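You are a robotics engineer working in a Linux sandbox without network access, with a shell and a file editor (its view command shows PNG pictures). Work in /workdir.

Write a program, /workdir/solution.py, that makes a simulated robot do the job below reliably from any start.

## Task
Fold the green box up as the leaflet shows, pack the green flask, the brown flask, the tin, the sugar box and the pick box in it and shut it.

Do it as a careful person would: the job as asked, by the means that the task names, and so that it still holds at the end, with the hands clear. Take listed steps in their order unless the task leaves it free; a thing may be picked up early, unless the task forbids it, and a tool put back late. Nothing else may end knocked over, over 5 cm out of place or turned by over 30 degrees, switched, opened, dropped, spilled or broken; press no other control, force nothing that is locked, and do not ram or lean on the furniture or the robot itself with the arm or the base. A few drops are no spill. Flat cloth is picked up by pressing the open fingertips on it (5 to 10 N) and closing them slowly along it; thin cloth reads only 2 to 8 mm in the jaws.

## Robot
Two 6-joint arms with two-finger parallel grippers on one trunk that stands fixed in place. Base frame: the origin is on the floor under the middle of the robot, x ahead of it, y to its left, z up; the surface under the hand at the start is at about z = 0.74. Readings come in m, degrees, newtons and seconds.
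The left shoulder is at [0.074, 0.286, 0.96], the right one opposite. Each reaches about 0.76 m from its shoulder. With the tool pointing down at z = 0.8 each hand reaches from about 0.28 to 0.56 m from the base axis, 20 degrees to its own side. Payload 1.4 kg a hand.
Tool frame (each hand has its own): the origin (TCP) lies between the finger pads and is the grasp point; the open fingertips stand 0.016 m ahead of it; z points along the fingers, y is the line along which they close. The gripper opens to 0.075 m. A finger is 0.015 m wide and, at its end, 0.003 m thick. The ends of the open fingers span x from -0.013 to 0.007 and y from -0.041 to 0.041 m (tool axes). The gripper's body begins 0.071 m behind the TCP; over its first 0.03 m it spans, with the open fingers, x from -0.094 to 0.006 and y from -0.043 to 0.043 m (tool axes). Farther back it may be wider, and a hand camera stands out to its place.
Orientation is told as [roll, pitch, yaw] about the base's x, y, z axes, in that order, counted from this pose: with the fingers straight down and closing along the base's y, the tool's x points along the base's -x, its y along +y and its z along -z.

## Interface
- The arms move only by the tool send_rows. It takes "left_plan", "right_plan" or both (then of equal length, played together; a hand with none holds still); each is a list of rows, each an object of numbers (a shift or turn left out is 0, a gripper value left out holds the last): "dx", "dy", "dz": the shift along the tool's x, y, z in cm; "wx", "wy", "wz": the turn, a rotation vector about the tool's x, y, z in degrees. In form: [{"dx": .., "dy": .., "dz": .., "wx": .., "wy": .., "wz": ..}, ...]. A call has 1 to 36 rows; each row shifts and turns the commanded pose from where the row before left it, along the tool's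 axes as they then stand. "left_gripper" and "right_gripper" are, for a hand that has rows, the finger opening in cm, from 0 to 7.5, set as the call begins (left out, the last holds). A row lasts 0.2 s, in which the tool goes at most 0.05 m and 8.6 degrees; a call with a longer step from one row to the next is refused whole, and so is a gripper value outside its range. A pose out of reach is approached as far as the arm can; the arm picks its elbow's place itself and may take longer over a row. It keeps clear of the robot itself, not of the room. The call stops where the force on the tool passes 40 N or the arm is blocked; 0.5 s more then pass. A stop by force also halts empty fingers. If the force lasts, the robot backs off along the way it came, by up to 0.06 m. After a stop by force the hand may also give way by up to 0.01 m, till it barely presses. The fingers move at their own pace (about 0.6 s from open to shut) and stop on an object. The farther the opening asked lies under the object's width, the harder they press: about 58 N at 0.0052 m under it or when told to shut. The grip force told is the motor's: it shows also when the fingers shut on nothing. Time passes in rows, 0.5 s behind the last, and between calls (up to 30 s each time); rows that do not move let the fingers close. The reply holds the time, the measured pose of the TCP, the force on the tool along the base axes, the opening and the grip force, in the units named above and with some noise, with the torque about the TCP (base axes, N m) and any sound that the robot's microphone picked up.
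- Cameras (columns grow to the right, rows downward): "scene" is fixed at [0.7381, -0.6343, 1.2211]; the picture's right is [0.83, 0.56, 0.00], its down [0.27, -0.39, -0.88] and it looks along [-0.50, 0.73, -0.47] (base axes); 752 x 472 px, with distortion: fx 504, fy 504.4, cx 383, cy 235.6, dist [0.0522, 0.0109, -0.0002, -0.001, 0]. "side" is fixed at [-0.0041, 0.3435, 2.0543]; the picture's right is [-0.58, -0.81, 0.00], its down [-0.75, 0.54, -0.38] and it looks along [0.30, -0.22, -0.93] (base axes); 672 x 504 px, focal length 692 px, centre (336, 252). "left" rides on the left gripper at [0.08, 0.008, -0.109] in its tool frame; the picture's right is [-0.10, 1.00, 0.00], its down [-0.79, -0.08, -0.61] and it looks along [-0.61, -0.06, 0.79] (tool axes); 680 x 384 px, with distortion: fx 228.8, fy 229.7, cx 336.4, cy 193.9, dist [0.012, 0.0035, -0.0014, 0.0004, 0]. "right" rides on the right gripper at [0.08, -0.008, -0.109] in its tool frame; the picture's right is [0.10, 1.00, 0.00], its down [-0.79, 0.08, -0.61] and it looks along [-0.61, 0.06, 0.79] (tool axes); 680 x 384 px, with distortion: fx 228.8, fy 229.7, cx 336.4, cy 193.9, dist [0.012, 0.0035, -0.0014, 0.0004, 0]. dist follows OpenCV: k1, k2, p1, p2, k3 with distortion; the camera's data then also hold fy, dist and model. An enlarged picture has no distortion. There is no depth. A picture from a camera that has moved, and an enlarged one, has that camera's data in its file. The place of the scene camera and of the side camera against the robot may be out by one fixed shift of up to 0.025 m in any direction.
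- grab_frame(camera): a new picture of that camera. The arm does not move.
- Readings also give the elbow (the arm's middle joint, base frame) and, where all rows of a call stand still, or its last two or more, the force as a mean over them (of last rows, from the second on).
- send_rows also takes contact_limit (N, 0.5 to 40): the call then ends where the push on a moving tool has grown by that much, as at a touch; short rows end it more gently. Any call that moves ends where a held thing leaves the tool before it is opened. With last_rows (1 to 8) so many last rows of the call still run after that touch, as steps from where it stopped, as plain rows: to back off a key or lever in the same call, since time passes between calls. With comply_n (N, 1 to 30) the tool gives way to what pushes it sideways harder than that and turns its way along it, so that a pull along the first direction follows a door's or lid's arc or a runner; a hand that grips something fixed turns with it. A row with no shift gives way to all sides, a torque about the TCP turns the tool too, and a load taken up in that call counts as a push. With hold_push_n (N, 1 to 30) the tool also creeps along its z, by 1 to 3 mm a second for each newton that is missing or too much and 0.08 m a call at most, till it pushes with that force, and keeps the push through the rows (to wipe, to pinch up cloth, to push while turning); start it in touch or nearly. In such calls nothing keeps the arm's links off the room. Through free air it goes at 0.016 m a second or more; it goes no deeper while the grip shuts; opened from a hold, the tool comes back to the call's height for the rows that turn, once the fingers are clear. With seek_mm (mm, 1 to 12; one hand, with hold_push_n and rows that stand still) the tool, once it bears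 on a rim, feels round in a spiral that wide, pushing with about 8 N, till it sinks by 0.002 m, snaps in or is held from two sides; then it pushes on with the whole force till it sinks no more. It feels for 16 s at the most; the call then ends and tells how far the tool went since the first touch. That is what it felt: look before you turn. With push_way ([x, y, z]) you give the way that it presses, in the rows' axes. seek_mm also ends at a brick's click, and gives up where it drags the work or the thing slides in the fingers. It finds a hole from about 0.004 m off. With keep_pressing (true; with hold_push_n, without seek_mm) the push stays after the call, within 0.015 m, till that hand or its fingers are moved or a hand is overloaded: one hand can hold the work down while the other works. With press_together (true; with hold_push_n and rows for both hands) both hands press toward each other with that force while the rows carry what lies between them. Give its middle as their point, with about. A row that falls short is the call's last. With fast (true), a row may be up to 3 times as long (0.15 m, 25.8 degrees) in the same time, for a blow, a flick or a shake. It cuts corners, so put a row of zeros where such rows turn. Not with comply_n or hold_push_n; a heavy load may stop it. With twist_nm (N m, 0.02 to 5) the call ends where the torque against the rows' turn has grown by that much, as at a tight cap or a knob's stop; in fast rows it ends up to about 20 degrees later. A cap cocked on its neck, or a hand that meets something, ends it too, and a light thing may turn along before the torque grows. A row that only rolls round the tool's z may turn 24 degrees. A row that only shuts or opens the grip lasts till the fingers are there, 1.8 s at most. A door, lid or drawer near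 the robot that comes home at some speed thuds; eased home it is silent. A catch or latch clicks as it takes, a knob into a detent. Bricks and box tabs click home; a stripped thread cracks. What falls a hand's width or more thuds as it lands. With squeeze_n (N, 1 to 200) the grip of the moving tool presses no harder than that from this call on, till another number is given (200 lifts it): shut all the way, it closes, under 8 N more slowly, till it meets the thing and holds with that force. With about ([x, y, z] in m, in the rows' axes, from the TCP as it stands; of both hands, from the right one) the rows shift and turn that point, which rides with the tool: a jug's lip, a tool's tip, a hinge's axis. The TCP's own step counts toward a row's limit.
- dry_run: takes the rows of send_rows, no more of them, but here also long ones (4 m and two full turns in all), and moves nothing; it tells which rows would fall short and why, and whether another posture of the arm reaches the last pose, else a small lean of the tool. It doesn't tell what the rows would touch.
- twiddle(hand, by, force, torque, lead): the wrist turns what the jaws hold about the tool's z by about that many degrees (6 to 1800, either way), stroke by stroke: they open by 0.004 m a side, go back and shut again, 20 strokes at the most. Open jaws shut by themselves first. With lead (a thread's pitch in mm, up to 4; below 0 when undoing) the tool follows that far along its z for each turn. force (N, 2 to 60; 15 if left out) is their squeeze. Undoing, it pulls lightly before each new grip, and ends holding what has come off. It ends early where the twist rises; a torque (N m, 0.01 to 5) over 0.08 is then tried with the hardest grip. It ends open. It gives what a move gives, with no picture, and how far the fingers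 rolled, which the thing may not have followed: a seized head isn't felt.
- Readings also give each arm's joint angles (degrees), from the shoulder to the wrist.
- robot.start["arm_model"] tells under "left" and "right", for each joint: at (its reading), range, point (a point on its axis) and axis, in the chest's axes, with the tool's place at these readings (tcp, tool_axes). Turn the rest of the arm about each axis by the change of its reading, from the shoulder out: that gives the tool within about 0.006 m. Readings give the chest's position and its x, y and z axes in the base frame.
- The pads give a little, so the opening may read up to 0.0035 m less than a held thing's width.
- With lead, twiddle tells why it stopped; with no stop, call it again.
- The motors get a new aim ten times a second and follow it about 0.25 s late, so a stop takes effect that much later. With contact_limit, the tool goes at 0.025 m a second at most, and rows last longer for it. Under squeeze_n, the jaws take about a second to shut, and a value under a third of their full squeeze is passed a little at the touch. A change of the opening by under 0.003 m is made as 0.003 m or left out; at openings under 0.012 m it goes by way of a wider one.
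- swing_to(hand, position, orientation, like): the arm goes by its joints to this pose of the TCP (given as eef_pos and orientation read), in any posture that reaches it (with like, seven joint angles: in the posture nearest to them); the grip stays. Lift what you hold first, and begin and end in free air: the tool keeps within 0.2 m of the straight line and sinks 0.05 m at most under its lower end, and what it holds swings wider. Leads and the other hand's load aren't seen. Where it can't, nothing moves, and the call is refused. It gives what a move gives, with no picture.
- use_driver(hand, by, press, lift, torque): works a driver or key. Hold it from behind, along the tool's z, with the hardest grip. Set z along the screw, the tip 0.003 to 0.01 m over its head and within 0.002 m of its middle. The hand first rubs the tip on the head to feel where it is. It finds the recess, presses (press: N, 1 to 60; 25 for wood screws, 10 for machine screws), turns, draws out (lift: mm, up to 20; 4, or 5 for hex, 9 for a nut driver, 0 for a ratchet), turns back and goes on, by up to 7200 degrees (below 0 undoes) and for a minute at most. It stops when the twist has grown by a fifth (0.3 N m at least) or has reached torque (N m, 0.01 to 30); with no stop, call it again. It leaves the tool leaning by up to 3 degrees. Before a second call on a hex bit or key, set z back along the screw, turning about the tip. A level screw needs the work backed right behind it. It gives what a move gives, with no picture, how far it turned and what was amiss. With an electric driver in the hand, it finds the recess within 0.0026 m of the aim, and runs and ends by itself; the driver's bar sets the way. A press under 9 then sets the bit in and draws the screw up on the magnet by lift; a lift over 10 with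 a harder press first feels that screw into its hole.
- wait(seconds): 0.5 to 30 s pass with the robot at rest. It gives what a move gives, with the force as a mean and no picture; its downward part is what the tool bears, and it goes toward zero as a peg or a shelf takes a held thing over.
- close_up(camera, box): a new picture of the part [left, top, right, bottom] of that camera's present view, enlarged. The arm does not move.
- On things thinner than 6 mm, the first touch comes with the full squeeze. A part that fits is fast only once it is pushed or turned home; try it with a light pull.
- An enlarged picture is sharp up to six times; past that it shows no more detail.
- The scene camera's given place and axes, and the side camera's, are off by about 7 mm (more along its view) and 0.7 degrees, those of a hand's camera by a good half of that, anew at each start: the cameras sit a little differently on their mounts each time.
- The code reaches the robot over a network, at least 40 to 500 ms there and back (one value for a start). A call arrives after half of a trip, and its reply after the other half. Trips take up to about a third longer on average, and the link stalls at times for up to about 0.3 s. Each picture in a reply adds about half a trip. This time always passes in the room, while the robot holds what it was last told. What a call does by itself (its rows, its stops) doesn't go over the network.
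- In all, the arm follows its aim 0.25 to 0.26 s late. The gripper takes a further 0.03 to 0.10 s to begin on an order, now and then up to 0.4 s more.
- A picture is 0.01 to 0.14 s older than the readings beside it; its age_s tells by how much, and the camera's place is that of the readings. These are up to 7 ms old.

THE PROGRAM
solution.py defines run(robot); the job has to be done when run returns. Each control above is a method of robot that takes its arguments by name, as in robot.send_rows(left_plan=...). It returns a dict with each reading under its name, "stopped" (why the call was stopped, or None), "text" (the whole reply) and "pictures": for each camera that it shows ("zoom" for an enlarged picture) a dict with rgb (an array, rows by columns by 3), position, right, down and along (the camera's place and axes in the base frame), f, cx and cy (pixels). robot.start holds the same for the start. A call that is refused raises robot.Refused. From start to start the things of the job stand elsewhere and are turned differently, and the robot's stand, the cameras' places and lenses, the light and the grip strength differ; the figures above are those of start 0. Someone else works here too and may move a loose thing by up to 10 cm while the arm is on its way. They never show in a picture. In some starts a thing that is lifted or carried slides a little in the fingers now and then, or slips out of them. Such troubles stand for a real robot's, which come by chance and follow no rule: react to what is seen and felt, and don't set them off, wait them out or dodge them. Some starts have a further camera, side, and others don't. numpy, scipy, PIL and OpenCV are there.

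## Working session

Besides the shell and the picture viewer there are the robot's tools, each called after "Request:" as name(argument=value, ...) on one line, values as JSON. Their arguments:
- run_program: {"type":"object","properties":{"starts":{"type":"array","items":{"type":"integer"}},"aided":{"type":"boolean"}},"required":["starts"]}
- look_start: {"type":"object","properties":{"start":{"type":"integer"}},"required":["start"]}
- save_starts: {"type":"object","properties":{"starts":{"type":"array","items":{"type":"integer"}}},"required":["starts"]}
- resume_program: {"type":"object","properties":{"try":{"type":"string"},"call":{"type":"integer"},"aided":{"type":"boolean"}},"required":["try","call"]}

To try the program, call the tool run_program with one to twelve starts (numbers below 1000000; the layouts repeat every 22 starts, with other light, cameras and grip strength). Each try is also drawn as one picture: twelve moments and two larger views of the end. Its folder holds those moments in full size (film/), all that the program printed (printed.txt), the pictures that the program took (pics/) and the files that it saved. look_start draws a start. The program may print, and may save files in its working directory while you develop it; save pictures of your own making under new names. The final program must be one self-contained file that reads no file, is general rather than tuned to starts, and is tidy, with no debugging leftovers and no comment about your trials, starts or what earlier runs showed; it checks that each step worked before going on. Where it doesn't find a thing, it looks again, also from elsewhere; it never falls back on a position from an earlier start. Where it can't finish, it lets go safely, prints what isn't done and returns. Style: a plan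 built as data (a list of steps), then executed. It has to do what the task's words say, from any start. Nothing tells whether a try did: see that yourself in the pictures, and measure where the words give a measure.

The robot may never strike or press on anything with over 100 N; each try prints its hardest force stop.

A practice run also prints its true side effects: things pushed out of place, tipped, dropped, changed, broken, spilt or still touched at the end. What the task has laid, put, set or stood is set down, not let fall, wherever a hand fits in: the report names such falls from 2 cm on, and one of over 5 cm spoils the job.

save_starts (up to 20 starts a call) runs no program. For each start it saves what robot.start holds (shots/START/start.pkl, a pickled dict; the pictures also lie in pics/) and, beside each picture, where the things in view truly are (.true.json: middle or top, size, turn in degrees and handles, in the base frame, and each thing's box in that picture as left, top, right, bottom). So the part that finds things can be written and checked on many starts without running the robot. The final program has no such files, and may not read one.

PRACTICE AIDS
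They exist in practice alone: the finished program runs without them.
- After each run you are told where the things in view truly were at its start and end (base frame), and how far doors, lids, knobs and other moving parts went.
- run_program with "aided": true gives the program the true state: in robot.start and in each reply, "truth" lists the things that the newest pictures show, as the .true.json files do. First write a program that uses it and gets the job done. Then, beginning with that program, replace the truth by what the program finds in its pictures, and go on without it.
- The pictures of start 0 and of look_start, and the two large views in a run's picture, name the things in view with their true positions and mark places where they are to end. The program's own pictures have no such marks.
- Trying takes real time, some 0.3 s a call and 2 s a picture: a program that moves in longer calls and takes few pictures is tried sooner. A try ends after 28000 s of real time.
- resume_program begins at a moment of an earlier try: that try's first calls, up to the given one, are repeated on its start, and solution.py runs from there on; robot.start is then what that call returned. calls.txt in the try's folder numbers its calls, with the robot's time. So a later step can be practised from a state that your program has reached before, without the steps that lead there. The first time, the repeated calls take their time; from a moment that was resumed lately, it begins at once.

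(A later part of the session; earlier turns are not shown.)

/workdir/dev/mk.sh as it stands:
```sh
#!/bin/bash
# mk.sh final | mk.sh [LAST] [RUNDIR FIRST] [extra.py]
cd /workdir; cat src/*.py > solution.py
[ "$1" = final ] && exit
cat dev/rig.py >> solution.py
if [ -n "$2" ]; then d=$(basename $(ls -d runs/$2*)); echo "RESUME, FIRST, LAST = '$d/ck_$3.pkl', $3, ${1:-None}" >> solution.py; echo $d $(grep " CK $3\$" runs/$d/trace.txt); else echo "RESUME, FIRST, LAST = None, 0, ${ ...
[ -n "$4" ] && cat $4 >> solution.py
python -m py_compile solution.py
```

```bash
cd /workdir && cat src/e_hands.py src/f_bench.py
```

```text
# ---------------------------------------------------------------- moving the hands

# A stretch of a hand's path: the pose at its end (None to stay), the force that the fingers are to exert
# there, the speed, whether the joints take the shortest way, the rows of rest after it, and where the force bears.
Way = namedtuple("Way", "pose force speed free rest at", defaults=(None, np.zeros(3), .1, False, 0, TIP))


class Hands:
    """Moves the hands along true poses, making up for the friction and the give of the joints."""

    def __init__(self, robot):
        self.robot, self.reply, self.clicks, self.carried = robot, robot.start, 0, None
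        self.arm = {h: Arm(h) for h in HANDS}
        self.sent, self.aim, self.lead, self.load = {}, {}, {}, {}
        for h in HANDS:
            self.resync(h)

    def resync(self, h):
        self.sent[h], self.aim[h] = read_pose(self.reply, h), self.joints(h)
        self.lead[h], self.load[h] = np.zeros(6), np.r_[0, 0, 0, TIP]

    def joints(self, h):
        return ik(h, read_pose(self.reply, h))[0]

    def now(self, h):
        return self.arm[h].true_pose(self.joints(h))

    def goal(self, h):
        return self.arm[h].true_pose(self.aim[h])

    def width(self, h):
        return self.reply[h + "_gripper_width"]

    def felt(self, h):
        """The force that the fingers exert, as the give of the joints tells it."""
        q = self.joints(h)
        T, points, axes = chain(h, q)
        trail, sag = friction(h, q, self.load[h])
        give = ik(h, self.sent[h])[0] - q - self.lead[h] * trail + sag
        yielding = np.degrees(np.cross(axes, apply(T, self.load[h][3:]) - points) / STIFFNESS[:, None])
        return np.linalg.lstsq(yielding / trail[:, None], give / trail, rcond=None)[0]

    def command(self, h, q, load, rate=0):
        """The pose to ask for so that the joints come to q under that load."""
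        trail, sag = friction(h, q, load)
        q = q + self.lead[h] * trail - sag + strain(h, q, load) + LATER * rate
        return fk(h, np.clip(q, LIMITS[:, 0] + .3, LIMITS[:, 1] - .3))

    def track(self, h, ways):
        """The joint angles and the load for each row along the ways."""
        rows, last = [(self.aim[h], self.load[h])], self.goal(h)
        for way in ways:
            to, (q0, load0) = last if way.pose is None else way.pose, rows[-1]
            if way.free:
                q1, margin = self.arm[h].joints_for(to)
                count = int(np.abs((q1 - q0) / [4, 4, 5, 6, 6, 8]).max()) + 1
                part = [(q, margin) for q in np.linspace(q0, q1, count + 1)[1:]]
            else:
                distance, angle = apart(last, to)
                count = int(max(distance / way.speed, angle / 35, np.linalg.norm(way.force - load0[:3]) / 35) / .2) + 1
                part = [self.arm[h].joints_for(blend(last, to, (k + 1) / count)) for k in range(count)]
            if min(margin for _, margin in part) < -4:
                raise Trouble(f"the {h} hand does not reach so far")
            rows += [(q, load0 + (np.r_[way.force, way.at] - load0) * (k + 1) / count) for k, (q, _) in enumerate(part)]
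            rows += rows[-1:] * way.rest
            last = to
        return rows[1:]

    def go(self, ways, widths=None, **options):
        """Moves each hand along its list of ways, both at once, and sets the given openings."""
        tracks = {h: self.track(h, ways[h]) for h in ways}
        count = max(map(len, tracks.values()))
        poses = {h: [] for h in tracks}
        for h, rows in tracks.items():
            rows = rows + rows[-1:] * (count + 1 - len(rows))
            for (q, load), (after, _) in zip(rows, rows[1:]):
                self.lead[h] = np.clip(self.lead[h] + 6 * (q - self.aim[h]), -1, 1)
                self.aim[h], self.load[h] = q, load
                poses[h].append(self.command(h, q, load, (after - q) / .2))
        options.update({h + "_gripper": float(np.clip(w * 100, 0, 7.5)) for h, w in (widths or {}).items()})
        self.send(poses, options)

    def send(self, poses, options):
        rows, last = [], self.sent
        for row in zip(*poses.values()):
            row = dict(zip(poses, row))
            count = int(max(max(np.divide(apart(last[h], row[h]), (.048, 8.4))) for h in row)) + 1
            rows += [{h: blend(last[h], row[h], (k + 1) / count) for h in row} for k in range(count)]
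            last = row
        for first in range(0, len(rows), 36):
            part = rows[first:first + 36]
            steps = {h: [inv(a[h]) @ b[h] for a, b in zip([self.sent] + part, part)] for h in poses}
            reply = self.robot.send_rows(**options, **{h + "_plan": [
                dict(zip(("dx", "dy", "dz", "wx", "wy", "wz"), map(float, [*D[:3, 3] * 100, *rotvec(D[:3, :3])])))
                for D in steps[h]] for h in steps})
            self.sent = {**self.sent, **part[-1]}
            self.take(reply)
            stop = self.reply["stopped"]
            if stop and "left the tool" in stop and not self.carried:
                done = first + int(re.search(r"row (\d+)", stop).group(1)) - 1
                rest = {h: [row.get(h, self.sent[h]) for row in rows[done:]] for h in HANDS}
                self.sent = {h: read_pose(self.reply, h) for h in HANDS}
                return self.send({h: [blend(self.sent[h], rest[h][0], t) for t in (.3, .6)] + rest[h] for h in HANDS}, options)
            why = stop or next((line for line in self.reply["text"].splitlines() if "out of reach" in line), None)
            if why:
                for h in HANDS if stop else poses:
                    self.resync(h)
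                raise Trouble(why)

    def take(self, reply):
        self.reply = reply
        self.clicks += str(reply.get("heard")).count("click")

    def anchor(self, h):
        """Sets the robot's own aim, which a stop may have shifted, to the pose last sent."""
        T = self.sent[h]
        orientation = Rotation.from_matrix(T[:3, :3] @ DOWN).as_euler("xyz", degrees=True)
        self.take(self.robot.swing_to(hand=h, position=T[:3, 3].tolist(), orientation=orientation.tolist(),
                                      like=list(self.reply[h + "_joint angles"])))

    def dwell(self, seconds):
        self.take(self.robot.wait(seconds=seconds))

    def settle(self, h):
        """Works off what the friction has left of the way."""
        if apart(self.now(h), self.goal(h))[0] > .03:
            self.resync(h)
            self.anchor(h)
            raise Trouble(f"the {h} hand is held up")
        for _ in range(2):
            if apart(self.now(h), self.goal(h))[0] > .0025:
                short = self.aim[h] - self.joints(h)
                more = self.lead[h] + short / friction(h, self.aim[h], self.load[h])[0]
                turned = np.where(short * self.lead[h] > 0, more, np.sign(short) * .75)
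                self.lead[h] = np.where(np.abs(short) < .1, self.lead[h], turned)
                self.send({h: [self.command(h, self.aim[h], self.load[h])] * 2}, {})

    def eased(self, h, T):
        """T, leaning about the fingertips toward the shoulder as far as the arm needs."""
        tip = apply(T, TIP)
        for lean in range(0, 60, 2):
            leaning = tip_pose(rot(np.cross(tip - foot(h), UP), lean) @ T[:3, :3], tip)
            q = self.arm[h].joints_for(leaning)[0]
            if q[2] > 38 and q[3] < 84:
                break
        return leaning

    def over(self, h, T, height):
        """The ways up from where the hand is, across at that height over the table, and down to T."""
        def high(T):
            return self.eased(h, shifted(T, UP * max(0, TABLE + height - apply(T, TIP)[2])))
        return [Way(), Way(high(self.goal(h))), Way(high(T), free=True), Way(T, speed=.08)]


# ---------------------------------------------------------------- finding and shifting the box

FLOOR = TABLE + THICK / 2
PARKING = {"left": tip_pose(attitude(200), (.3, .47, .94)), "right": tip_pose(attitude(180), (.33, -.3, .95))}
VIEWS = {"whole": tip_pose(attitude(180), (-.07, -.03, .21)), "walls": tip_pose(attitude(90), (0, .03, .21)),
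         "wings": tip_pose(attitude(90, 0, 10), (0, -.1, .2)), "flap": tip_pose(attitude(90, 0, 15), (0, -.2, .2))}
# Views to calibrate from: the fingertips' place in the box's frame, and the hand's spin, sideways lean and outward tilt.
FIRST_LESSONS = {"left": [(-.06, .05, .12, 0, 0, 15), (0, -.05, .1, 60, 0, 10)]}
LESSONS = {"left": [(-.06, .05, .12, 0, 0, 15), (.1, -.02, .1, 85, 0, 10), (-.1, -.05, .1, 85, 0, 10),
                    (0, -.1, .1, -75, 20, 10), (.1, -.2, .1, 0, -25, 35), (0, .03, .2, -90, 0, 0)],
           "right": [(-.08, -.3, .14, 0, 0, 25), (-.03, -.25, .1, 70, 0, 30), (0, -.2, .1, -70, 15, 35),
                     (0, -.15, .1, 0, -20, 45)]}
FRONT_GRIP = tip_pose(attitude(180, -15), (0, .0783, .026))
LID_BRACE = (-.02, -.26), (180, -10, -15)
BODY = .234       # the least x that a hand may be sent to


class Bench(Hands):
    """Knows where the box stands and how it is folded, and shifts it to where the hands reach it well."""

    def __init__(self, robot):
        super().__init__(robot)
        self.B, self.angles, self.locked = None, dict(FLAT), False
        self.room, self.body, self.braced, self.packed = None, BODY, {}, {}

    def sight(self, camera, goods_hide=False):
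        picture = self.robot.grab_frame(camera=camera)["pictures"][camera]
        C = self.now(camera) @ self.arm[camera].mount() if camera in HANDS else camera_pose(picture)
        hiding = [apply(self.now(h), piece) for h in HANDS for piece in hand_hulls(self.width(h))]
        hiding += [apply(self.B @ X, GOODS[name].hull) for name, X in self.packed.items() if goods_hide]
        if self.carried:
            h, name, X = self.carried
            hiding.append(apply(self.now(h) @ X, GOODS[name].hull))
        return Sight(picture, C, hiding)

    def clearance(self):
        """The height at which a hand passes over the box."""
        F = frames(np.eye(4), self.angles)
        return .03 + max(.02, *(apply(F[name], panel.outline)[:, 2].max() for name, panel in PANELS.items()))

    def placed(self, ways):
        return [way._replace(pose=None if way.pose is None else self.B @ way.pose, force=self.B[:3, :3] @ way.force)
                for way in ways]

    def work(self, h, *ways, width=None, **options):
        """Moves a hand along ways that are given in the box's frame."""
        self.go({h: self.placed(ways)}, None if width is None else {h: width}, **options)

    def travel(self, h, T, width=None, height=None):
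        """Brings a hand over the box to a pose; the opening changes only once the fingers are clear."""
        self.braced.pop(h, None)
        height = height or self.clearance()
        ways = self.over(h, T, height)
        if width is None:
            return self.go({h: ways})
        if abs(width - self.width(h)) > .003 and apply(self.goal(h), TIP)[2] < TABLE + height - .02:
            self.go({h: ways[:2]})
            ways = ways[2:]
        self.go({h: ways}, {h: width}, squeeze_n=200)

    def park(self, h):
        if apart(self.goal(h), PARKING[h])[0] > .02:
            self.travel(h, self.eased(h, PARKING[h]), height=self.B is None and .1)

    def look(self, h, changed=(), search=False):
        """Takes the box's place and the changed folds from a hand's picture; tells whether it shows the box so."""
        sight = self.sight(h, goods_hide=True)
        spread = {name: 15 if name in changed else 3 if abs(angle) > 5 else 1 for name, angle in self.angles.items()}

        def fitted(place):
            fit = sight.fit(sight.C, place, self.angles, spread)
            if not changed:
                return fit
            folds = sight.refold(fit.camera, fit.place, fit.angles, changed)
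            return max(fit, sight.fit(sight.C, fit.place, folds, spread, (5, 3, 3)), key=lambda f: f.merit)

        fit = fitted(self.B)
        if search and fit.share < .7:
            fit = max(fit, *map(fitted, sight.search(self.B, self.angles)[:4]), key=lambda f: f.merit)
        if fit.sound:
            self.B = fit.place
            self.angles.update({name: fit.angles[name] for name in changed if fit.doubt[name] < 6 and -9 < fit.angles[name] < 112})
        return fit.sound

    def survey(self, view="whole", *changed):
        """Looks the box over with the left hand, from elsewhere too if need be."""
        for view in (view, "walls" if view == "whole" else "whole"):
            self.travel("left", self.eased("left", self.B @ VIEWS[view]), 0)
            if self.look("left", changed, search=True):
                return
        raise Trouble("the box is not to be seen")

    def approach(self, h, T, width=None, height=None):
        """Brings a hand to a pose in the box's frame, and sees from there that the box has not been moved."""
        before = self.B
        self.travel(h, self.B @ T, width, height)
        if not self.look(h) or apart(before, self.B)[0] > .02:
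            self.park(h)
            self.survey()
            if apart(before, self.B)[0] > .02:
                raise Trouble("the box has been moved")
            self.park("left")
            self.travel(h, self.B @ T, width)
        self.work(h, Way(T, speed=.03))
        self.settle(h)

    def brace(self, h, at, lean):
        """Holds the card down on the table with shut fingers."""
        if self.braced.get(h) != (at, lean):
            T = self.eased(h, self.B @ tip_pose(attitude(*lean), (*at, THICK / 2)))
            self.travel(h, shifted(T, .012 * UP), 0)
            self.go({h: [Way(T, speed=.03), Way(force=-20 * UP, rest=1)]})
            self.braced[h] = at, lean

    def find_flat(self):
        """Finds the flat blank roughly, with whichever camera shows it."""
        for camera in ("scene", "left", "side", "right"):
            if camera in self.robot.start["pictures"]:
                sight = self.sight(camera)
                seen_from = find_blank(sight)
                if seen_from is not None:
                    B = sight.C @ inv(seen_from)
                    return planar(B[0, 3], B[1, 3], FLOOR, yaw_of(B))
        raise Trouble("the blank is not to be seen")

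    def learn(self, h, T):
        self.travel(h, self.eased(h, T), 0, .09)
        sight = self.sight(h)
        seen_from = find_blank(sight, self.B)
        if seen_from is None and not self.arm[h].seen:
            seen_from = find_blank(sight)
        if seen_from is not None:
            if h == "left" and not self.arm[h].seen:
                self.B = shifted(self.B, (sight.C - self.B @ seen_from)[:3, 3] * [1, 1, 0])
            self.arm[h].learn(self.joints(h), self.B @ seen_from)

    def calibrate(self, lessons):
        """Learns where the hands truly are from their views of the flat blank."""
        self.arm["left"].seen = []
        self.learn("left", self.B @ VIEWS["whole"])
        for h, views in lessons.items():
            for *place, spin, lean, tilt in views:
                tip = apply(self.B, place)
                out = unit((tip - foot(h)) * [1, 1, 0])
                self.learn(h, tip_pose(rot(np.cross(out, UP), tilt) @ rot(out, lean) @ rot(UP, spin) @ tool(-UP, -out), tip))
            if len(self.arm[h].seen) < min(len(views), 4):
                raise Trouble(f"the {h} hand's camera does not show the blank")
            if "right" in lessons:
                self.park(h)
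        before = self.B
        self.survey()
        if apart(before, self.B)[0] > .006:
            raise Trouble("the blank has been moved")

    def set_up(self):
        """Finds the blank, draws it in front of the left arm and calibrates both arms on it."""
        self.arm = {h: Arm(h) for h in HANDS}
        self.B = self.find_flat()
        self.calibrate(FIRST_LESSONS)
        if self.room is None:
            near = min(apply(self.B, panel.outline)[:, 0].min() for panel in PANELS.values())
            self.room = near, self.B[0, 3] + .215
        self.station("far")
        self.calibrate(LESSONS)

    def station(self, side, y=.35, yaw=0):
        """Shifts the box so that the left hand can work on its far side, its near side or its middle."""
        arm, (table_edge, leaflet) = self.arm["left"], self.room
        far = min(foot("left")[0] + arm.x[6] / 1000 + .513, leaflet) - .16
        q = arm.joints_for(tip_pose(rot((0, 1, 0), -4) @ attitude(270), (.28, y, TABLE)))[0]
        sent = self.command("left", q, np.r_[5, 0, -20, TIP])[0, 3]
        near, least = max(.28 + self.body - sent + .128, table_edge + .16), max(.37, table_edge + .1)
        low, high = {"far": (min(least, far - .03), far), "near": (near, max(near + .03, .45)),
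                     "middle": (min(least, far - .01), far + .02)}[side]
        for _ in range(8):
            askew = (yaw_of(self.B) - yaw + 180) % 360 - 180
            if low <= self.B[0, 3] <= high and abs(self.B[1, 3] - y) < .018 and abs(askew) <= (3 if self.locked else 14):
                return
            if abs(askew) > 14 and not self.locked and abs(self.B[1, 3] - y) < .05:
                self.brace("right", *LID_BRACE)
                self.drag(self.B @ hinged(UP, -np.clip(askew, -18, 18), np.array([*LID_BRACE[0], 0])))
                self.park("right")
            else:
                self.park("right")
                to = planar(np.clip(self.B[0, 3], low + .015, high - .015), y, FLOOR, yaw)
                (self.slide if self.locked else self.drag)(to)
            self.survey()
        raise Trouble("the box does not come to its place")

    def drag(self, to):
        """Draws the blank over the table with the fingertips pressed on its base."""
        T, down = tip_pose(attitude(180), (0, 0, THICK / 2)), -20 * UP
        self.approach("left", shifted(T, .02 * UP), .075)
        pull = down + 10 * unit((to - self.B)[:3, 3])
        self.work("left", Way(T, speed=.03), Way(force=down, rest=1))
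        self.go({"left": [Way(force=pull), Way(to @ T, pull, .06, rest=1), Way(force=down), Way(),
                          Way(shifted(to @ T, .03 * UP))]})
        self.B = blend(self.B, to, .9)

    def grip_front(self):
        self.approach("left", shifted(FRONT_GRIP, .045 * UP), .035)
        self.work("left", Way(FRONT_GRIP, speed=.05))
        self.work("left", Way(rest=5), width=0, squeeze_n=30)
        if not .004 < self.width("left") < .016:
            raise Trouble("the front wall is not between the fingers")

    def carry_front(self, to):
        shares = np.linspace(0, 1, int(apart(self.B, to)[1] / 15) + 2)[1:]
        self.go({"left": [Way(blend(self.B, to, t) @ FRONT_GRIP, -2 * UP, .06) for t in shares] + [Way(force=-2 * UP)]})
        self.B = to

    def release_front(self):
        self.work("left", Way(rest=2), Way(shifted(FRONT_GRIP, .06 * UP)), width=.035, squeeze_n=200)

    def slide(self, to):
        """Slides the folded tray over the table by its front wall."""
        self.grip_front()
        self.carry_front(to)
        self.release_front()
```

```bash
cd /workdir && cat src/g_folding.py
```

```text
# ---------------------------------------------------------------- folding

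# How a panel is folded: the box's station and the view that shows the fold; the hand, its place along the crease
# and its attitude; where and how the other hand braces; the angle to bend it to and the force that this takes;
# and the angle that it should spring back to.
Fold = namedtuple("Fold", "station view hand along attitude brace peak need rest")
FOLDS = {
    "far": Fold("far", "walls", "left", -.02, (270,), ((-.03, -.19), (330, -7, -14)), 147, 3.5, 87),
    "near": Fold("near", "walls", "left", -.02, (270,), ((0, -.19), (180, -21, -21)), 147, 3.5, 87),
    "top": Fold("middle", "whole", "left", -.025, (180,), LID_BRACE, 136, 3.5, 72),
    "front": Fold("middle", "whole", "left", -.02, (180,), LID_BRACE, 92, 3.5, 90),
    "far wing": Fold("far", "wings", "left", -.215, (270,), ((-.07, -.31), (330, -10, -15)), 146, 5, 86),
    "near wing": Fold("near", "wings", "left", -.228, (255,), ((.07, -.31), (225, -15, -25)), 146, 5, 86),
    "flap": Fold("middle", "flap", "right", -.02, (180, -15, -10), ((0, 0), (180, 0, 5)), 116, 5, 66)}
LENGTHS = {"top": .0572, "front": .057}       # with what hangs on them
LOCKED = {"far": 89, "near": 89, "far front ear": 90, "near front ear": 90, "front": 90, "top": 85, "inner": 94}
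HEM = np.array([-.015, .0785, .055])          # where the fingers take the double wall, and its height
SET = .58                                     # the share of a bend that stays
LIFTED = 8                                    # the angle from which a finger gets behind a panel
EARS_STOP = 138                               # where a side's ears meet the flat walls


class Folder(Bench):
    """Folds the blank. The card springs back, so each crease is bent past its angle and held there."""

    def crease(self, name, along, **angles):
        crease = Crease(frames(np.eye(4), {**self.angles, **angles}), name, along)
        crease.length = LENGTHS.get(name, crease.length)
        return crease

    def greatest(self, at, angles):
        """The first of the angles at which the left hand reaches the pose, else the last."""
        return next((a for a in angles if self.arm["left"].joints_for(self.B @ at(a))[1] > 1), angles[-1])

    def pinch(self, name, slide=.008):
        """Takes the flat panel between its edge and its crease and rolls it up a little."""
        fold = FOLDS[name]
        crease, R = self.crease(name, fold.along), attitude(fold.attitude[0])
        side, width = np.sign(R[:, 1] @ crease.flat), crease.length + .009
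        press = -20 * UP - (7 if "right" in self.braced else 4.5) * crease.flat

        def bearing(inner):
            return 0, -side * inner * width / 2, TIP[2]

        def outside(gap, z=0):
            tip = crease.at + crease.flat * (crease.length + gap) + UP * (z - THICK / 2)
            return tip_pose(rot(crease.axis, -6) @ R, tip, side * width / 2)

        def rolled(angle, z=0):
            tip = crease.at - crease.flat * .009 + UP * (z + THICK / 2)
            return tip_pose(rot(crease.axis, angle) @ R, tip, -side * width / 2)

        def rolling(angle, rest=0):
            return Way(rolled(angle), press, rest=rest, at=bearing(np.interp(angle, (-4, -1), (.4, 1))))

        self.approach("left", outside(slide, .02), width)
        peak = self.greatest(lambda angle: rolled(angle, .01), range(42, 27, -2))
        self.work("left", Way(outside(slide), speed=.03), Way(force=-4 * UP, at=bearing(-1)),
                  Way(outside(-.001), -4 * (UP + crease.flat), .03, rest=1, at=bearing(-1)))
        self.work("left", Way(rolled(-4), press, at=bearing(.4)))
        self.work("left", Way(force=press, rest=3, at=bearing(.4)), width=crease.length - .006, squeeze_n=11)
        self.work("left", *map(rolling, range(-3, 5)))
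        self.work("left", *map(rolling, (6, 9, *np.linspace(12, peak, 10))), rolling(peak, 8),
                  width=crease.length - .02, squeeze_n=13)
        self.work("left", Way(at=bearing(1)), Way(rolled(peak, .01)), Way(rolled(peak / 2, .03)), Way(rolled(0, .04)),
                  width=.075, squeeze_n=200)
        self.angles[name] = 12

    def lift_edge(self, name, slide=.008):
        """Pinches a panel up until a finger can get behind it."""
        fold = FOLDS[name]
        self.station(fold.station)
        for _ in range(3):
            if self.angles[name] >= LIFTED:
                return
            self.brace("right", *fold.brace) if fold.hand == "left" else self.park("right")
            self.angles[name] = 0
            self.pinch(name, slide)
            self.survey(fold.view, name)
        if self.angles[name] < LIFTED:
            raise Trouble(f"the {name} panel slips from the fingers")

    def sweep(self, name, peak, stay=False):
        """Pushes a raised panel round its crease with the inside of one finger; tells how far it was bent."""
        fold = FOLDS[name]
        h, crease, R = fold.hand, self.crease(name, fold.along), attitude(*fold.attitude)
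        start, need, length = self.angles[name], fold.need, crease.length
        finger = 0, np.sign(R[:, 1] @ crease.flat) * .0375, TIP[2]
        clear, first_depth = (.015, .004) if stay else (.009, min(.013, length * np.sin(np.radians(start))))

        def at(angle, gap=0):
            if angle < 89:
                depth = np.interp(angle, (50, 89), (first_depth, .013)) if stay else first_depth
                tip = crease.at + crease.out(angle) * length + crease.flat * (gap + .001) - UP * depth
            else:
                tip = crease.at + crease.out(angle) * (length - .012) - crease.inward(angle) * (THICK / 2 + gap)
            return tip_pose(R, tip, finger[1])

        def pushing(angle, speed=.05):
            force = crease.inward(angle) * need * min(1, .2 + (angle - start) / 50)
            return Way(at(angle), force - crease.out(angle) * np.interp(angle, (45, 80), (3.5, 2 * stay)), speed, at=finger)

        def reached():
            tip = apply(inv(self.B) @ self.now(h), finger) - crease.at
            return np.degrees(np.arctan2(tip @ UP, tip @ crease.flat) + THICK / 2 / (length - .012))

        self.approach(h, shifted(at(start, clear), .015 * UP), .075)
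        ways, last = [Way(at(start, clear), speed=.04), pushing(start, .03)], start
        stiff = name in ("far", "near")
        for end in (peak,) if stay else (100, min(peak, EARS_STOP)) if stiff else np.linspace(100, peak, 3):
            self.work(h, *ways, *map(pushing, np.linspace(last, end, int(abs(end - last) / 15) + 2)[1:]))
            ways, last, need = [], end, np.clip(self.B[:3, :3] @ crease.inward(end) @ self.felt(h), 1, 8)
        if stay:
            return reached()
        way = crease.inward(163 if stiff else peak)
        for force in (8, 16, 21, 25, 28, 31, 33) if stiff else need + np.arange(4):
            self.work(h, Way(at(peak), way * force, .03, rest=3, at=finger),
                      Way(at(peak - 3 * stiff), way * min(force, 8), .03, rest=1, at=finger))
            if reached() > peak - 2:
                break
        self.dwell(8)
        peak = reached()
        back = [Way(at(a, .002), crease.inward(a) * need * (a - 90) / (last - 90), .06, at=finger)
                for a in np.linspace(last, 90, 4)[1:]]
        self.work(h, *back, Way(at(90, .015)), Way(shifted(at(90, .015), .04 * UP)))
        self.angles[name] = SET * peak
        return peak

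    def fold(self, name):
        """Folds a panel up, and bends it farther as long as it springs back too much."""
        fold = FOLDS[name]
        other, peak = "right" if fold.hand == "left" else "left", fold.peak
        for _ in range(3):
            if self.angles[name] > fold.rest - 4:
                break
            self.lift_edge(name)
            self.brace(other, *fold.brace)
            reached = self.sweep(name, peak)
            if other == "left":
                self.park("right")
            self.survey(fold.view, name)
            peak = np.clip(reached + (fold.rest - self.angles[name]) / SET, fold.peak - 10, fold.peak + 14)

    def turn_ear(self, name, peak=150):
        """Takes an ear between the fingers and turns it in about its crease."""
        side = name.split()[0]
        s = 1 if side == "far" else -1
        crease, start = self.crease(name, s * .1424, **{side: 90}), self.angles[name]

        def at(angle, z=0):
            tip = crease.at + crease.out(angle) * (.039 + s * .003) + UP * z
            return tip_pose(tool(-UP, s * crease.out(max(angle, 0))), tip)

        self.approach("left", at(start, .03), .035)
        self.work("left", Way(at(start), speed=.05))
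        self.work("left", Way(), width=.004)
        self.work("left", *(Way(at(angle)) for angle in np.linspace(start, peak, 12)[1:]))
        self.dwell(5)
        self.work("left", *(Way(at(angle)) for angle in np.linspace(peak, 86, 6)[1:]))
        self.work("left", Way(), Way(at(86, .04)), width=.016)
        self.angles[name] = SET * peak

    def press_ear(self, name, peak=161):
        """Presses a turned ear on toward its side wall with the shut fingers."""
        side = name.split()[0]
        s = 1 if side == "far" else -1
        crease, start = self.crease(name, s * .1454, **{side: 89}), min(self.angles[name], 83)

        def at(angle, gap=0, z=0, push=0):
            tip = crease.at + crease.out(angle) * (.034 + s * .004) - crease.inward(angle) * (.008 + gap) + UP * z
            return Way(tip_pose(tool(-UP, s * crease.out(angle)), tip), crease.inward(angle) * push)

        self.approach("left", at(start, .009, .025).pose, 0)
        self.work("left", at(start, .009), at(start),
                  *(at(a, push=np.interp(a, (start, peak), (.5, 1.5))) for a in np.linspace(start, peak, 8)[1:]))
        self.dwell(5)
        self.work("left", *map(at, np.linspace(peak, 85, 5)[1:]), at(85, .005), at(85, .005, .035))
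        self.angles[name] = SET * peak

    def square_ear(self, name):
        """Turns an ear in, or presses it on if it has been turned before."""
        self.station("middle")
        self.brace("right", *LID_BRACE)
        (self.turn_ear if self.angles[name] < 65 else self.press_ear)(name)
        self.survey("walls", name, name.split()[0])

    def fold_ear(self, name):
        """Turns an ear in until it stays nearly square."""
        for _ in range(3):
            if self.angles[name] < 78:
                self.square_ear(name)

    def crease_top(self, lean=32):
        """Slides a finger under the inner wall, clamps it with the strip and rolls both round the wall's top crease."""
        root = PANELS["top"].at + (-.025, 0, 0)

        def under(away, width, z=0, push=0, down=0, rest=0, lean=lean):
            T = tip_pose(rot((1, 0, 0), -lean) @ attitude(180), root + (0, away, z), width / 2)
            return Way(T, np.array([0, -push, -down]), .04, rest=rest, at=(0, width / 2, TIP[2]))

        def rolled(angle, down=8, width=.003, z=0, rest=0):
            T = tip_pose(rot((1, 0, 0), angle) @ attitude(180), root + (0, .002, THICK / 2 + z), -width / 2)
            return Way(T, -down * UP, .03, rest=rest, at=(0, -width / 2, TIP[2]))

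        self.lift_edge("top")
        self.brace("right", *LID_BRACE)
        first = self.greatest(lambda angle: under(.066, .03, .02, lean=angle + 2).pose, range(lean, 15, -2))
        self.approach("left", under(.066, .03, .02, lean=first).pose, .03)
        self.work("left", under(.066, .03, .001, lean=first), under(.05, .03, 0, 4, 3, lean=first), under(.009, .03, 0, 4, 3))
        self.work("left", under(.007, .014, 0, 3, 4), under(.007, .014, 0, 5, 8, 2), width=.014)
        self.work("left", rolled(-lean, rest=5), width=0, squeeze_n=45)
        clamped = .0008 < self.width("left") < .007
        if clamped:
            self.work("left", *map(rolled, np.linspace(-lean, 28, 16)[1:]))
            self.dwell(6)
            self.work("left", rolled(14, 2), rolled(0, 0, .024, .004), width=.024, squeeze_n=200)
        self.work("left", Way(rest=1), rolled(0, 0, .024, .075)._replace(speed=.08), width=.024, squeeze_n=200)
        self.angles.update({"top": 55, "inner": 10} if clamped else {"top": 15})
        self.survey("whole", "top")

    def roll_front(self):
        """Raises the front wall and rolls the inner wall over the ears, till the fingers stand astride both."""
        def at(roll, width, z, push=0, down=0, finger=1):
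            T = tip_pose(rot((1, 0, 0), -roll) @ attitude(180), (HEM[0], .0832, z), width / 2)
            return Way(T, np.array([0, -push, -down]), .04, at=(0, finger * width / 2, TIP[2]))

        self.lift_edge("front", max(.02, .008 + LENGTHS["top"] * np.cos(np.radians(self.angles["top"] - 12))))
        self.brace("right", *LID_BRACE)
        self.sweep("front", 92, stay=True)
        roll = self.greatest(lambda angle: at(angle, .038, .044).pose, range(45, 34, -2))
        self.work("left", at(roll, .075, .046, 6.5, 2.5), at(roll, .075, .046, 6.5, 2.5))
        for width in (.062, .05, .038):
            self.work("left", at(roll, width, .046, 6, 2), width=width)
            if self.width("left") > width + .003 or self.reply["left_gripper_force"] > 9:
                self.work("left", at(roll, .075, .046, 4), Way(shifted(at(25, .075, .046).pose, (0, .04, .01))), width=.075)
                raise Trouble("the inner wall is caught between the fingers")
        self.work("left", at(20, .038, .044, 4, 2), at(0, .038, .042, 1, 4), at(0, .038, .032, 0, 4),
                  at(0, .038, .002, 0, 4, -1))
        if apply(self.now("left"), TIP)[2] > FLOOR + .016:
            raise Trouble("the inner wall does not go down")
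        for width in (.03, .022):
            self.work("left", at(0, width, .002, 0, 1, -1), width=width)

    def lock_front(self):
        """Squeezes the double wall shut, draws its tabs into their slots and presses them home from above."""
        def astride(lean=0, z=.003, down=1, rest=0):
            T = hinged((1, 0, 0), lean, HEM / (1, 1, 2)) @ tip_pose(attitude(180), (*HEM[:2], z))
            return Way(T, -down * UP, .06, rest=rest)

        if self.angles["front"] < 80:
            self.roll_front()
        else:
            self.brace("right", *LID_BRACE)
            self.approach("left", astride(z=.075).pose, .03)
            self.work("left", astride())
        for squeeze in (25, 45):
            self.work("left", astride(rest=7), width=0, squeeze_n=squeeze)
            if self.width("left") < .012:
                break
        else:
            raise Trouble("the double wall does not shut")
        self.work("left", *(astride(lean, down=10, rest=1) for lean in (0, 4, 8, 11)))
        self.work("left", Way(force=-4 * UP, rest=1), astride(4), astride(z=.075), width=.03, squeeze_n=200)
        self.angles.update(LOCKED)
        self.survey("whole", "front")
        if self.angles["front"] < 80:
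            self.angles.update(top=65, inner=45)
            raise Trouble("the front wall has sprung open")
        T = tip_pose(attitude(90), HEM + (.015, -.002, .002))
        self.approach("left", shifted(T, .018 * UP), .075)
        self.work("left", Way(T, speed=.03), Way(force=-11 * UP, rest=1), Way(force=-21 * UP, rest=3), Way(),
                  Way(shifted(T, .025 * UP)))
        if not self.clicks:
            raise Trouble("the tabs have not clicked home")
        self.angles.update(LOCKED)
        self.locked = True

    def fold_back(self, peak=72):
        """Tips the tray by its front wall over toward the lid, which stays on the table."""
        def tipped(B, angle):
            return B @ planar(0, .0011 * angle, 0) @ hinged((1, 0, 0), angle, PANELS["back"].at) @ FRONT_GRIP

        self.station("middle")
        self.park("right")
        self.grip_front()
        self.go({"left": [Way(tipped(self.B, angle), -2 * UP) for angle in (10, 20, 30, 45, 60, peak)]})
        self.dwell(6)
        to = planar(self.B[0, 3], .31, FLOOR)
        self.go({"left": [Way(tipped(blend(to, self.B, a / peak), a)) for a in np.linspace(peak, 0, 6)[1:]]})
        self.B, self.angles["back"] = to, 26
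        self.release_front()
        self.survey("whole", "back")

    @staticmethod
    def behind_lid(back, lid, radius=.133, gap=0):
        """The right hand's pose with its shut fingers behind the lid, at a distance from the lid's crease."""
        def out(angle):
            return np.array([0, -np.cos(np.radians(angle)), np.sin(np.radians(angle))])

        edge, slope = PANELS["back"].at + .053 * out(back) + .1529 * out(back + lid), max(back + lid, 60)
        tip = edge - (.1529 - radius) * out(slope) + (.0045 + gap) * out(slope - 90)
        return tip_pose(attitude(180, -25, -47), tip + (-.03, 0, 0))

    def raise_lid(self, peak=25):
        """Holds the tray and pushes the back wall upright and the lid a little over."""
        back, lid = self.angles["back"], self.angles["lid"]
        self.grip_front()
        self.carry_front(planar(self.B[0, 3], .3, FLOOR))
        self.travel("right", self.B @ self.behind_lid(back, lid, gap=.025), 0)
        self.work("right", *(Way(self.behind_lid(a, lid), speed=.08) for a in np.linspace(back, 90, 6)),
                  *(Way(self.behind_lid(90, a), speed=.08) for a in np.linspace(lid, peak, 3)[1:]))
        self.dwell(6)
        self.work("right", *(Way(self.behind_lid(a, peak * (a - 45) / 45)) for a in np.linspace(90, 45, 5)[1:]),
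                  Way(self.behind_lid(45, 0, gap=.03)))
        self.angles.update(back=43, lid=7)
        self.park("right")
        self.release_front()
        self.survey("whole", "back", "lid")
```

```bash
cd /workdir && cat src/h_packing.py src/i_plan.py; dev/mk.sh; python dev/mock.py 5 4 | tail -20
```

```text
# ---------------------------------------------------------------- packing
# The tray is turned with its lid away from the robot, so that the goods can be carried low.

PACKING = .26, 80         # the tray's y and yaw
SHUTTING = .28, 0
HANDOVER = .045           # the y at which the right hand lays a good down for the left one
# Each good's place in the tray, and how far the hand leans away from the side wall there. The tin lies beside
# the brown flask's neck, where there is room for a finger; v is given for that neck toward the front.
SLOTS = {"green flask": (.066, .004, -9), "brown flask": (.016, .004, 0), "tin": (-.031, .031, 0),
         "sugar box": (-.033, -.032, 0), "pick box": (-.075, 0, 9)}
ROOM = np.array([[-.099, -.08], [.099, .066]])        # what the wings and the flap leave free
CARRY = {"right": .07, "left": .095}
LOOKOUTS = [("scene", None), *(("right", tip_pose(attitude(*lean), (x, y, .96))) for x, y, lean in (
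    (.42, -.18, (270, 0, -15)), (.42, -.33, (270, 0, -15)), (.45, -.25, (180, -15)), (.4, 0, (225, -10, -15)))),
            ("left", tip_pose(attitude(180, -15), (.45, .12, .98))), ("left", tip_pose(attitude(180, -10), (.42, .35, .98)))]


class Packer(Folder):
    """Packs the goods: the right hand lays each down between the arms, and the left one takes it on from there."""

    def handover(self):
        return planar(max(.36, self.room[0] + .06), HANDOVER, TABLE, 180)

    def spot(self, camera, name, near, span):
        """Where a new picture shows a good, or None."""
        X, score = find_good(self.sight(camera), name, near, span, self.B)
        return X if score > SURE else None

    def glimpses(self, name):
        """Where a good seems to lie, as seen from one place after another."""
        for camera, lookout in LOOKOUTS:
            if lookout is not None:
                self.park("left" if camera == "right" else "right")
                self.travel(camera, self.eased(camera, lookout), 0)
            X = self.spot(camera, name, (.46, -.03) if lookout is None else lookout[:2, 3], .46 if lookout is None else .25)
            if X is not None:
                yield X

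    def grasp_for(self, h, name, X, to):
        """The grasp, in the good's frame, that the arm reaches best both at X and with its camera along the x of to."""
        good, options = GOODS[name], []
        spins = range(0, 360, 30 if good.length == good.width else 90 if good.length < .06 and h == "right" else 180)
        for roll in (0, 4, -4, 8, -8, 12, -12):
            for spin, tilt in itertools.product(spins, range(-36, 21, 4)):
                R = attitude(spin) @ rot((0, 1, 0), tilt) @ rot((1, 0, 0), roll)
                G = tip_pose(R, (good.hold, 0, .007 + .0002 * abs(roll)))
                reached = [self.arm[h].joints_for(shifted(Y @ G, .025 * UP)) for Y in (X, to @ planar(0, 0, 0, -spin))]
                margin = min(min(m, q[2] - 30) for q, m in reached)
                cost = abs(tilt + 8) + 4 * abs(roll) + 2000 * (good.across(spin) - good.width) + 10 * max(0, 6 - margin)
                options.append((cost - .1 * margin, G, spin))
            if min(option[0] for option in options) < 4 * abs(roll) + 16:
                break
        return min(options, key=lambda option: option[0])[1:]

    def take_up(self, h, name, X, to):
        """Takes the good that seems to lie at X; tells the hand's pose that lays it at to, or None if it is not there."""
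        good = GOODS[name]
        for _ in range(4):
            G, spin = self.grasp_for(h, name, X, to)
            clear = CARRY[h] if X[0, 3] < self.B[0, 3] + .05 or X[1, 3] < 0 else None
            self.travel(h, self.eased(h, shifted(X @ G, .04 * UP)), good.across(spin) + .024, clear)
            seemed, X = X, self.spot(h, name, X[:2, 3], .12)
            if X is None:
                return None
            turns = (yaw_of(inv(X) @ seemed),) if good.length == good.width else () if good.label else (0, 180)
            X = min([X @ planar(0, 0, 0, turn) for turn in turns] or [X], key=lambda Y: apart(Y, seemed)[1])
            if apart(X, seemed)[0] < .02 and apart(X, seemed)[1] < 15:
                break
        else:
            raise Trouble(f"the {name} does not lie still")
        self.go({h: [Way(shifted(X @ G, .025 * UP), speed=.04)]})
        self.settle(h)
        self.go({h: [Way(X @ G, speed=.04)]})
        if (self.now(h) - self.goal(h))[2, 3] > .008:
            raise Trouble(f"the fingers do not get round the {name}")
        self.go({h: [Way(rest=6)]}, {h: 0}, squeeze_n=good.squeeze)
        if not good.height - .006 < self.width(h) < good.across(spin) + .006:
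            raise Trouble(f"the {name} is not between the fingers")
        self.carried = h, name, inv(G)
        return planar(0, 0, 0, -spin) @ G

    def holds(self):
        """Whether the carried good is still between the fingers."""
        h, name, X = self.carried
        return self.width(h) > np.ptp(apply(X, GOODS[name].outline)[:, 1]) - .008

    def carry(self, T):
        h = self.carried[0]
        self.travel(h, shifted(T, UP * (TABLE + CARRY[h] - apply(T, TIP)[2])), height=CARRY[h])

    def lay(self, T):
        """Sets the carried good down from above, with the hand at T."""
        h, name, _ = self.carried
        if not self.holds():
            raise Trouble(f"the {name} has slipped from the fingers")
        self.go({h: [Way(shifted(T, .028 * UP), speed=.06)]})
        self.settle(h)
        self.go({h: [Way(T, speed=.03), Way(force=-1.5 * UP, rest=1)]})
        self.carried = None
        self.go({h: [Way(rest=2), Way(shifted(T, .03 * UP), speed=.04), Way(shifted(T, .07 * UP))]},
                {h: self.width(h) + .007}, squeeze_n=200)

    def hand_over(self):
        """Lays the carried good down between the arms and tells where it lies."""
        G = inv(self.carried[2])
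        X = self.handover() @ planar(0, 0, 0, -np.degrees(np.arctan2(G[1, 0], G[0, 0])))
        self.carry(X @ G)
        self.lay(X @ G)
        return X

    def slot(self, name):
        """A good's place in the tray's frame, its x toward the front wall."""
        u, v, lean = SLOTS[name]
        neck = np.sign(self.packed["brown flask"][1, 0]) if "brown flask" in self.packed else 1
        return pose(rot((0, 1, 0), lean) @ rot(UP, 90), (u, v * neck - .003, THICK / 2 + abs(lean) * .0003))

    def lies_packed(self, name):
        """Looks into the tray and tells whether the good lies in it, clear of where the wings and the flap go."""
        self.packed.pop(name, None)
        self.survey("walls")
        X = self.spot("left", name, self.B[:2, 3], .1)
        if X is not None:
            outline = apply(inv(self.B) @ X, GOODS[name].outline)[:, :2]
            if (ROOM[0] < outline).all() and (outline < ROOM[1]).all():
                self.packed[name] = inv(self.B) @ X
        return name in self.packed

    def pack(self, name):
        self.station("middle", *PACKING)
        for X in self.glimpses(name):
            if (np.abs(apply(inv(self.B), X[:3, 3])[:2]) < ROOM[1]).all() and self.lies_packed(name):
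                return
            if X[1, 3] < HANDOVER - .04:
                if self.goal("left")[1, 3] < .2:
                    self.park("left")
                if self.take_up("right", name, X, self.handover()) is None:
                    continue
                X = self.hand_over()
            self.park("right")
            hold = self.take_up("left", name, X, self.B @ self.slot(name))
            if hold is not None:
                self.carry(self.B @ self.slot(name) @ hold)
                if not self.look("left", search=True):
                    raise Trouble("the box is not where it was")
                self.carry(self.B @ self.slot(name) @ hold)
                self.lay(self.B @ self.slot(name) @ hold)
                if self.lies_packed(name):
                    return
                raise Trouble(f"the {name} does not lie well in the box")
        raise Trouble(f"the {name} is not to be seen")

    def check_goods(self):
        """Turns the tray back for shutting and sees that all goods lie well in it."""
        self.station("middle", *SHUTTING)
        for name in GOODS:
            if not self.lies_packed(name):
                self.pack(name)
                raise Trouble(f"the {name} had to be packed anew")

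    def shut_lid(self):
        """Pushes the lid over with the right hand while the left one backs the box and guides the flap in."""
        def guide(v, z, lean=22, push=0, rest=0):
            return Way(tip_pose(attitude(180, 0, lean), (0, v + .003, z)), np.array([0, -push, 0]), .04, rest=rest)

        def lid_at(angle, radius=.09, press=0, speed=.08, rest=0):
            return Way(self.behind_lid(min(90, 88 + angle / 45), angle, radius), -press * UP, speed, rest=rest)

        if self.angles["lid"] < 60:
            self.check_goods()
        back, lid = self.angles["back"], self.angles["lid"]
        radius = .133 if lid < 25 else .05
        self.approach("left", guide(.1, .065, 30).pose, 0)
        self.work("left", guide(.095, .03, 30), guide(.084, .025, 30))
        self.travel("right", self.B @ self.behind_lid(back, lid, radius, .025), 0)
        self.work("right", *(Way(self.behind_lid(a, lid, radius), speed=.08) for a in np.linspace(back, 88, 4)),
                  *map(lid_at, np.linspace(lid, max(lid, 55), 5)[1:], np.linspace(radius, .09, 5)[1:]))
        self.go({"left": self.placed([guide(.1, .03, 30), guide(.105, .066)]), "right": self.placed([lid_at(71, press=3, speed=.05)])})
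        self.angles.update(back=90, lid=68)
        self.look("left", ("lid",))
        self.work("left", guide(.092, .066), guide(.08, .061, push=2), guide(.07, .059, push=4, rest=1))
        self.work("right", lid_at(80, press=6, speed=.03, rest=1))
        self.work("left", guide(.085, .07), guide(.11, .12))
        self.work("right", lid_at(90, press=6, speed=.03), Way(force=-14 * UP, rest=3))
        self.dwell(6)
        self.work("right", Way(), Way(self.behind_lid(90, 90, .09, .06)))
        self.angles.update(back=89, lid=91, flap=88)
        self.park("right")
        self.dwell(5)
        self.survey("whole", "back", "lid")


# ---------------------------------------------------------------- the plan

# A step names its action, the view in which it is checked and the least angles that its folds must show there.
Step = namedtuple("Step", "what action arguments view least", defaults=((), "whole", {}))
EARS = ("far front ear", "near front ear", "near back ear", "far back ear")
PLAN = [
    Step("find the blank and calibrate the arms", Packer.set_up),
    *(Step(f"fold the {side} side up", Packer.fold, (side,), "walls", {side: 74}) for side in ("far", "near")),
    Step("lift the edge of the inner wall", Packer.lift_edge, ("top",), "whole", {"top": LIFTED}),
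    *(Step(f"turn the {ear} in", Packer.fold_ear, (ear,), "walls", {ear: 74}) for ear in EARS),
    Step("crease the top of the front wall", Packer.crease_top, (), "whole", {"top": 38}),
    Step("bend the inner wall over", Packer.fold, ("top",), "whole", {"top": 55}),
    Step("roll the front wall in and lock it", Packer.lock_front, (), "whole", {"front": 80}),
    *(Step(f"press the {ear} square", Packer.square_ear, (ear,), "walls", {ear: 78}) for ear in EARS[2:]),
    *(Step(f"fold the {wing} in", Packer.fold, (wing,), "wings", {wing: 76}) for wing in ("far wing", "near wing")),
    Step("fold the flap in", Packer.fold, ("flap",), "flap", {"flap": 55}),
    Step("fold the back wall up", Packer.fold_back, (), "whole", {"back": 15}),
    Step("raise the lid", Packer.raise_lid, (), "whole", {"back": 33, "lid": -9}),
    *(Step(f"pack the {name}", Packer.pack, (name,), "walls") for name in GOODS),
    Step("shut the lid", Packer.shut_lid, (), "whole", {"back": 82, "lid": 84})]
TRIES = 4


class Job(Packer):
    """Carries out steps, beginning each anew when it goes wrong."""

    def back_off(self):
        """Lays down what is carried, lets go and takes the hands away, upward first."""
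        self.braced = {}
        try:
            if self.carried and self.holds():
                self.hand_over()
        except (Trouble, self.robot.Refused) as trouble:
            print(f"Laying down: {trouble}")
        self.carried = None
        for h in HANDS:
            try:
                clear = self.eased(h, shifted(self.goal(h), .05 * UP * (self.goal(h)[2, 3] < TABLE + .15)))
                self.go({h: [Way(rest=2), Way(clear, speed=.06)]}, {h: self.width(h) + .02}, squeeze_n=200)
                self.park(h)
                self.anchor(h)
            except (Trouble, self.robot.Refused) as trouble:
                print(f"Backing off: {trouble}")

    def carry_out(self, step):
        for attempt in range(TRIES):
            try:
                if attempt:
                    self.back_off()
                    if step is not PLAN[0]:
                        self.survey(step.view, *step.least)
                step.action(self, *step.arguments)
                if all(self.angles[name] >= least for name, least in step.least.items()):
                    return True
                raise Trouble("the fold does not stay")
            except (Trouble, self.robot.Refused) as trouble:
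                print(f"Trying to {step.what}: {trouble}")
                self.body += .012 * ("body" in str(trouble))
        return False


def run(robot):
    job = Job(robot)
    for i, step in enumerate(PLAN):
        if not job.carry_out(step):
            print("Not done: " + "; ".join(step.what for step in PLAN[i:]))
            break
    job.back_off()
5 calls 420 | rows | 4172 | (np.float64(0.247), 'left', ['lift_edge', 'pinch']) | (1, 'right', 'J4', 'station', 'park') | cpu 20
4 calls 415 | rows | 4076 | (np.float64(0.245), 'left', ['lift_edge', 'pinch']) | (4, 'left', 'J4', 'crease_top', 'approach') | cpu 20
```

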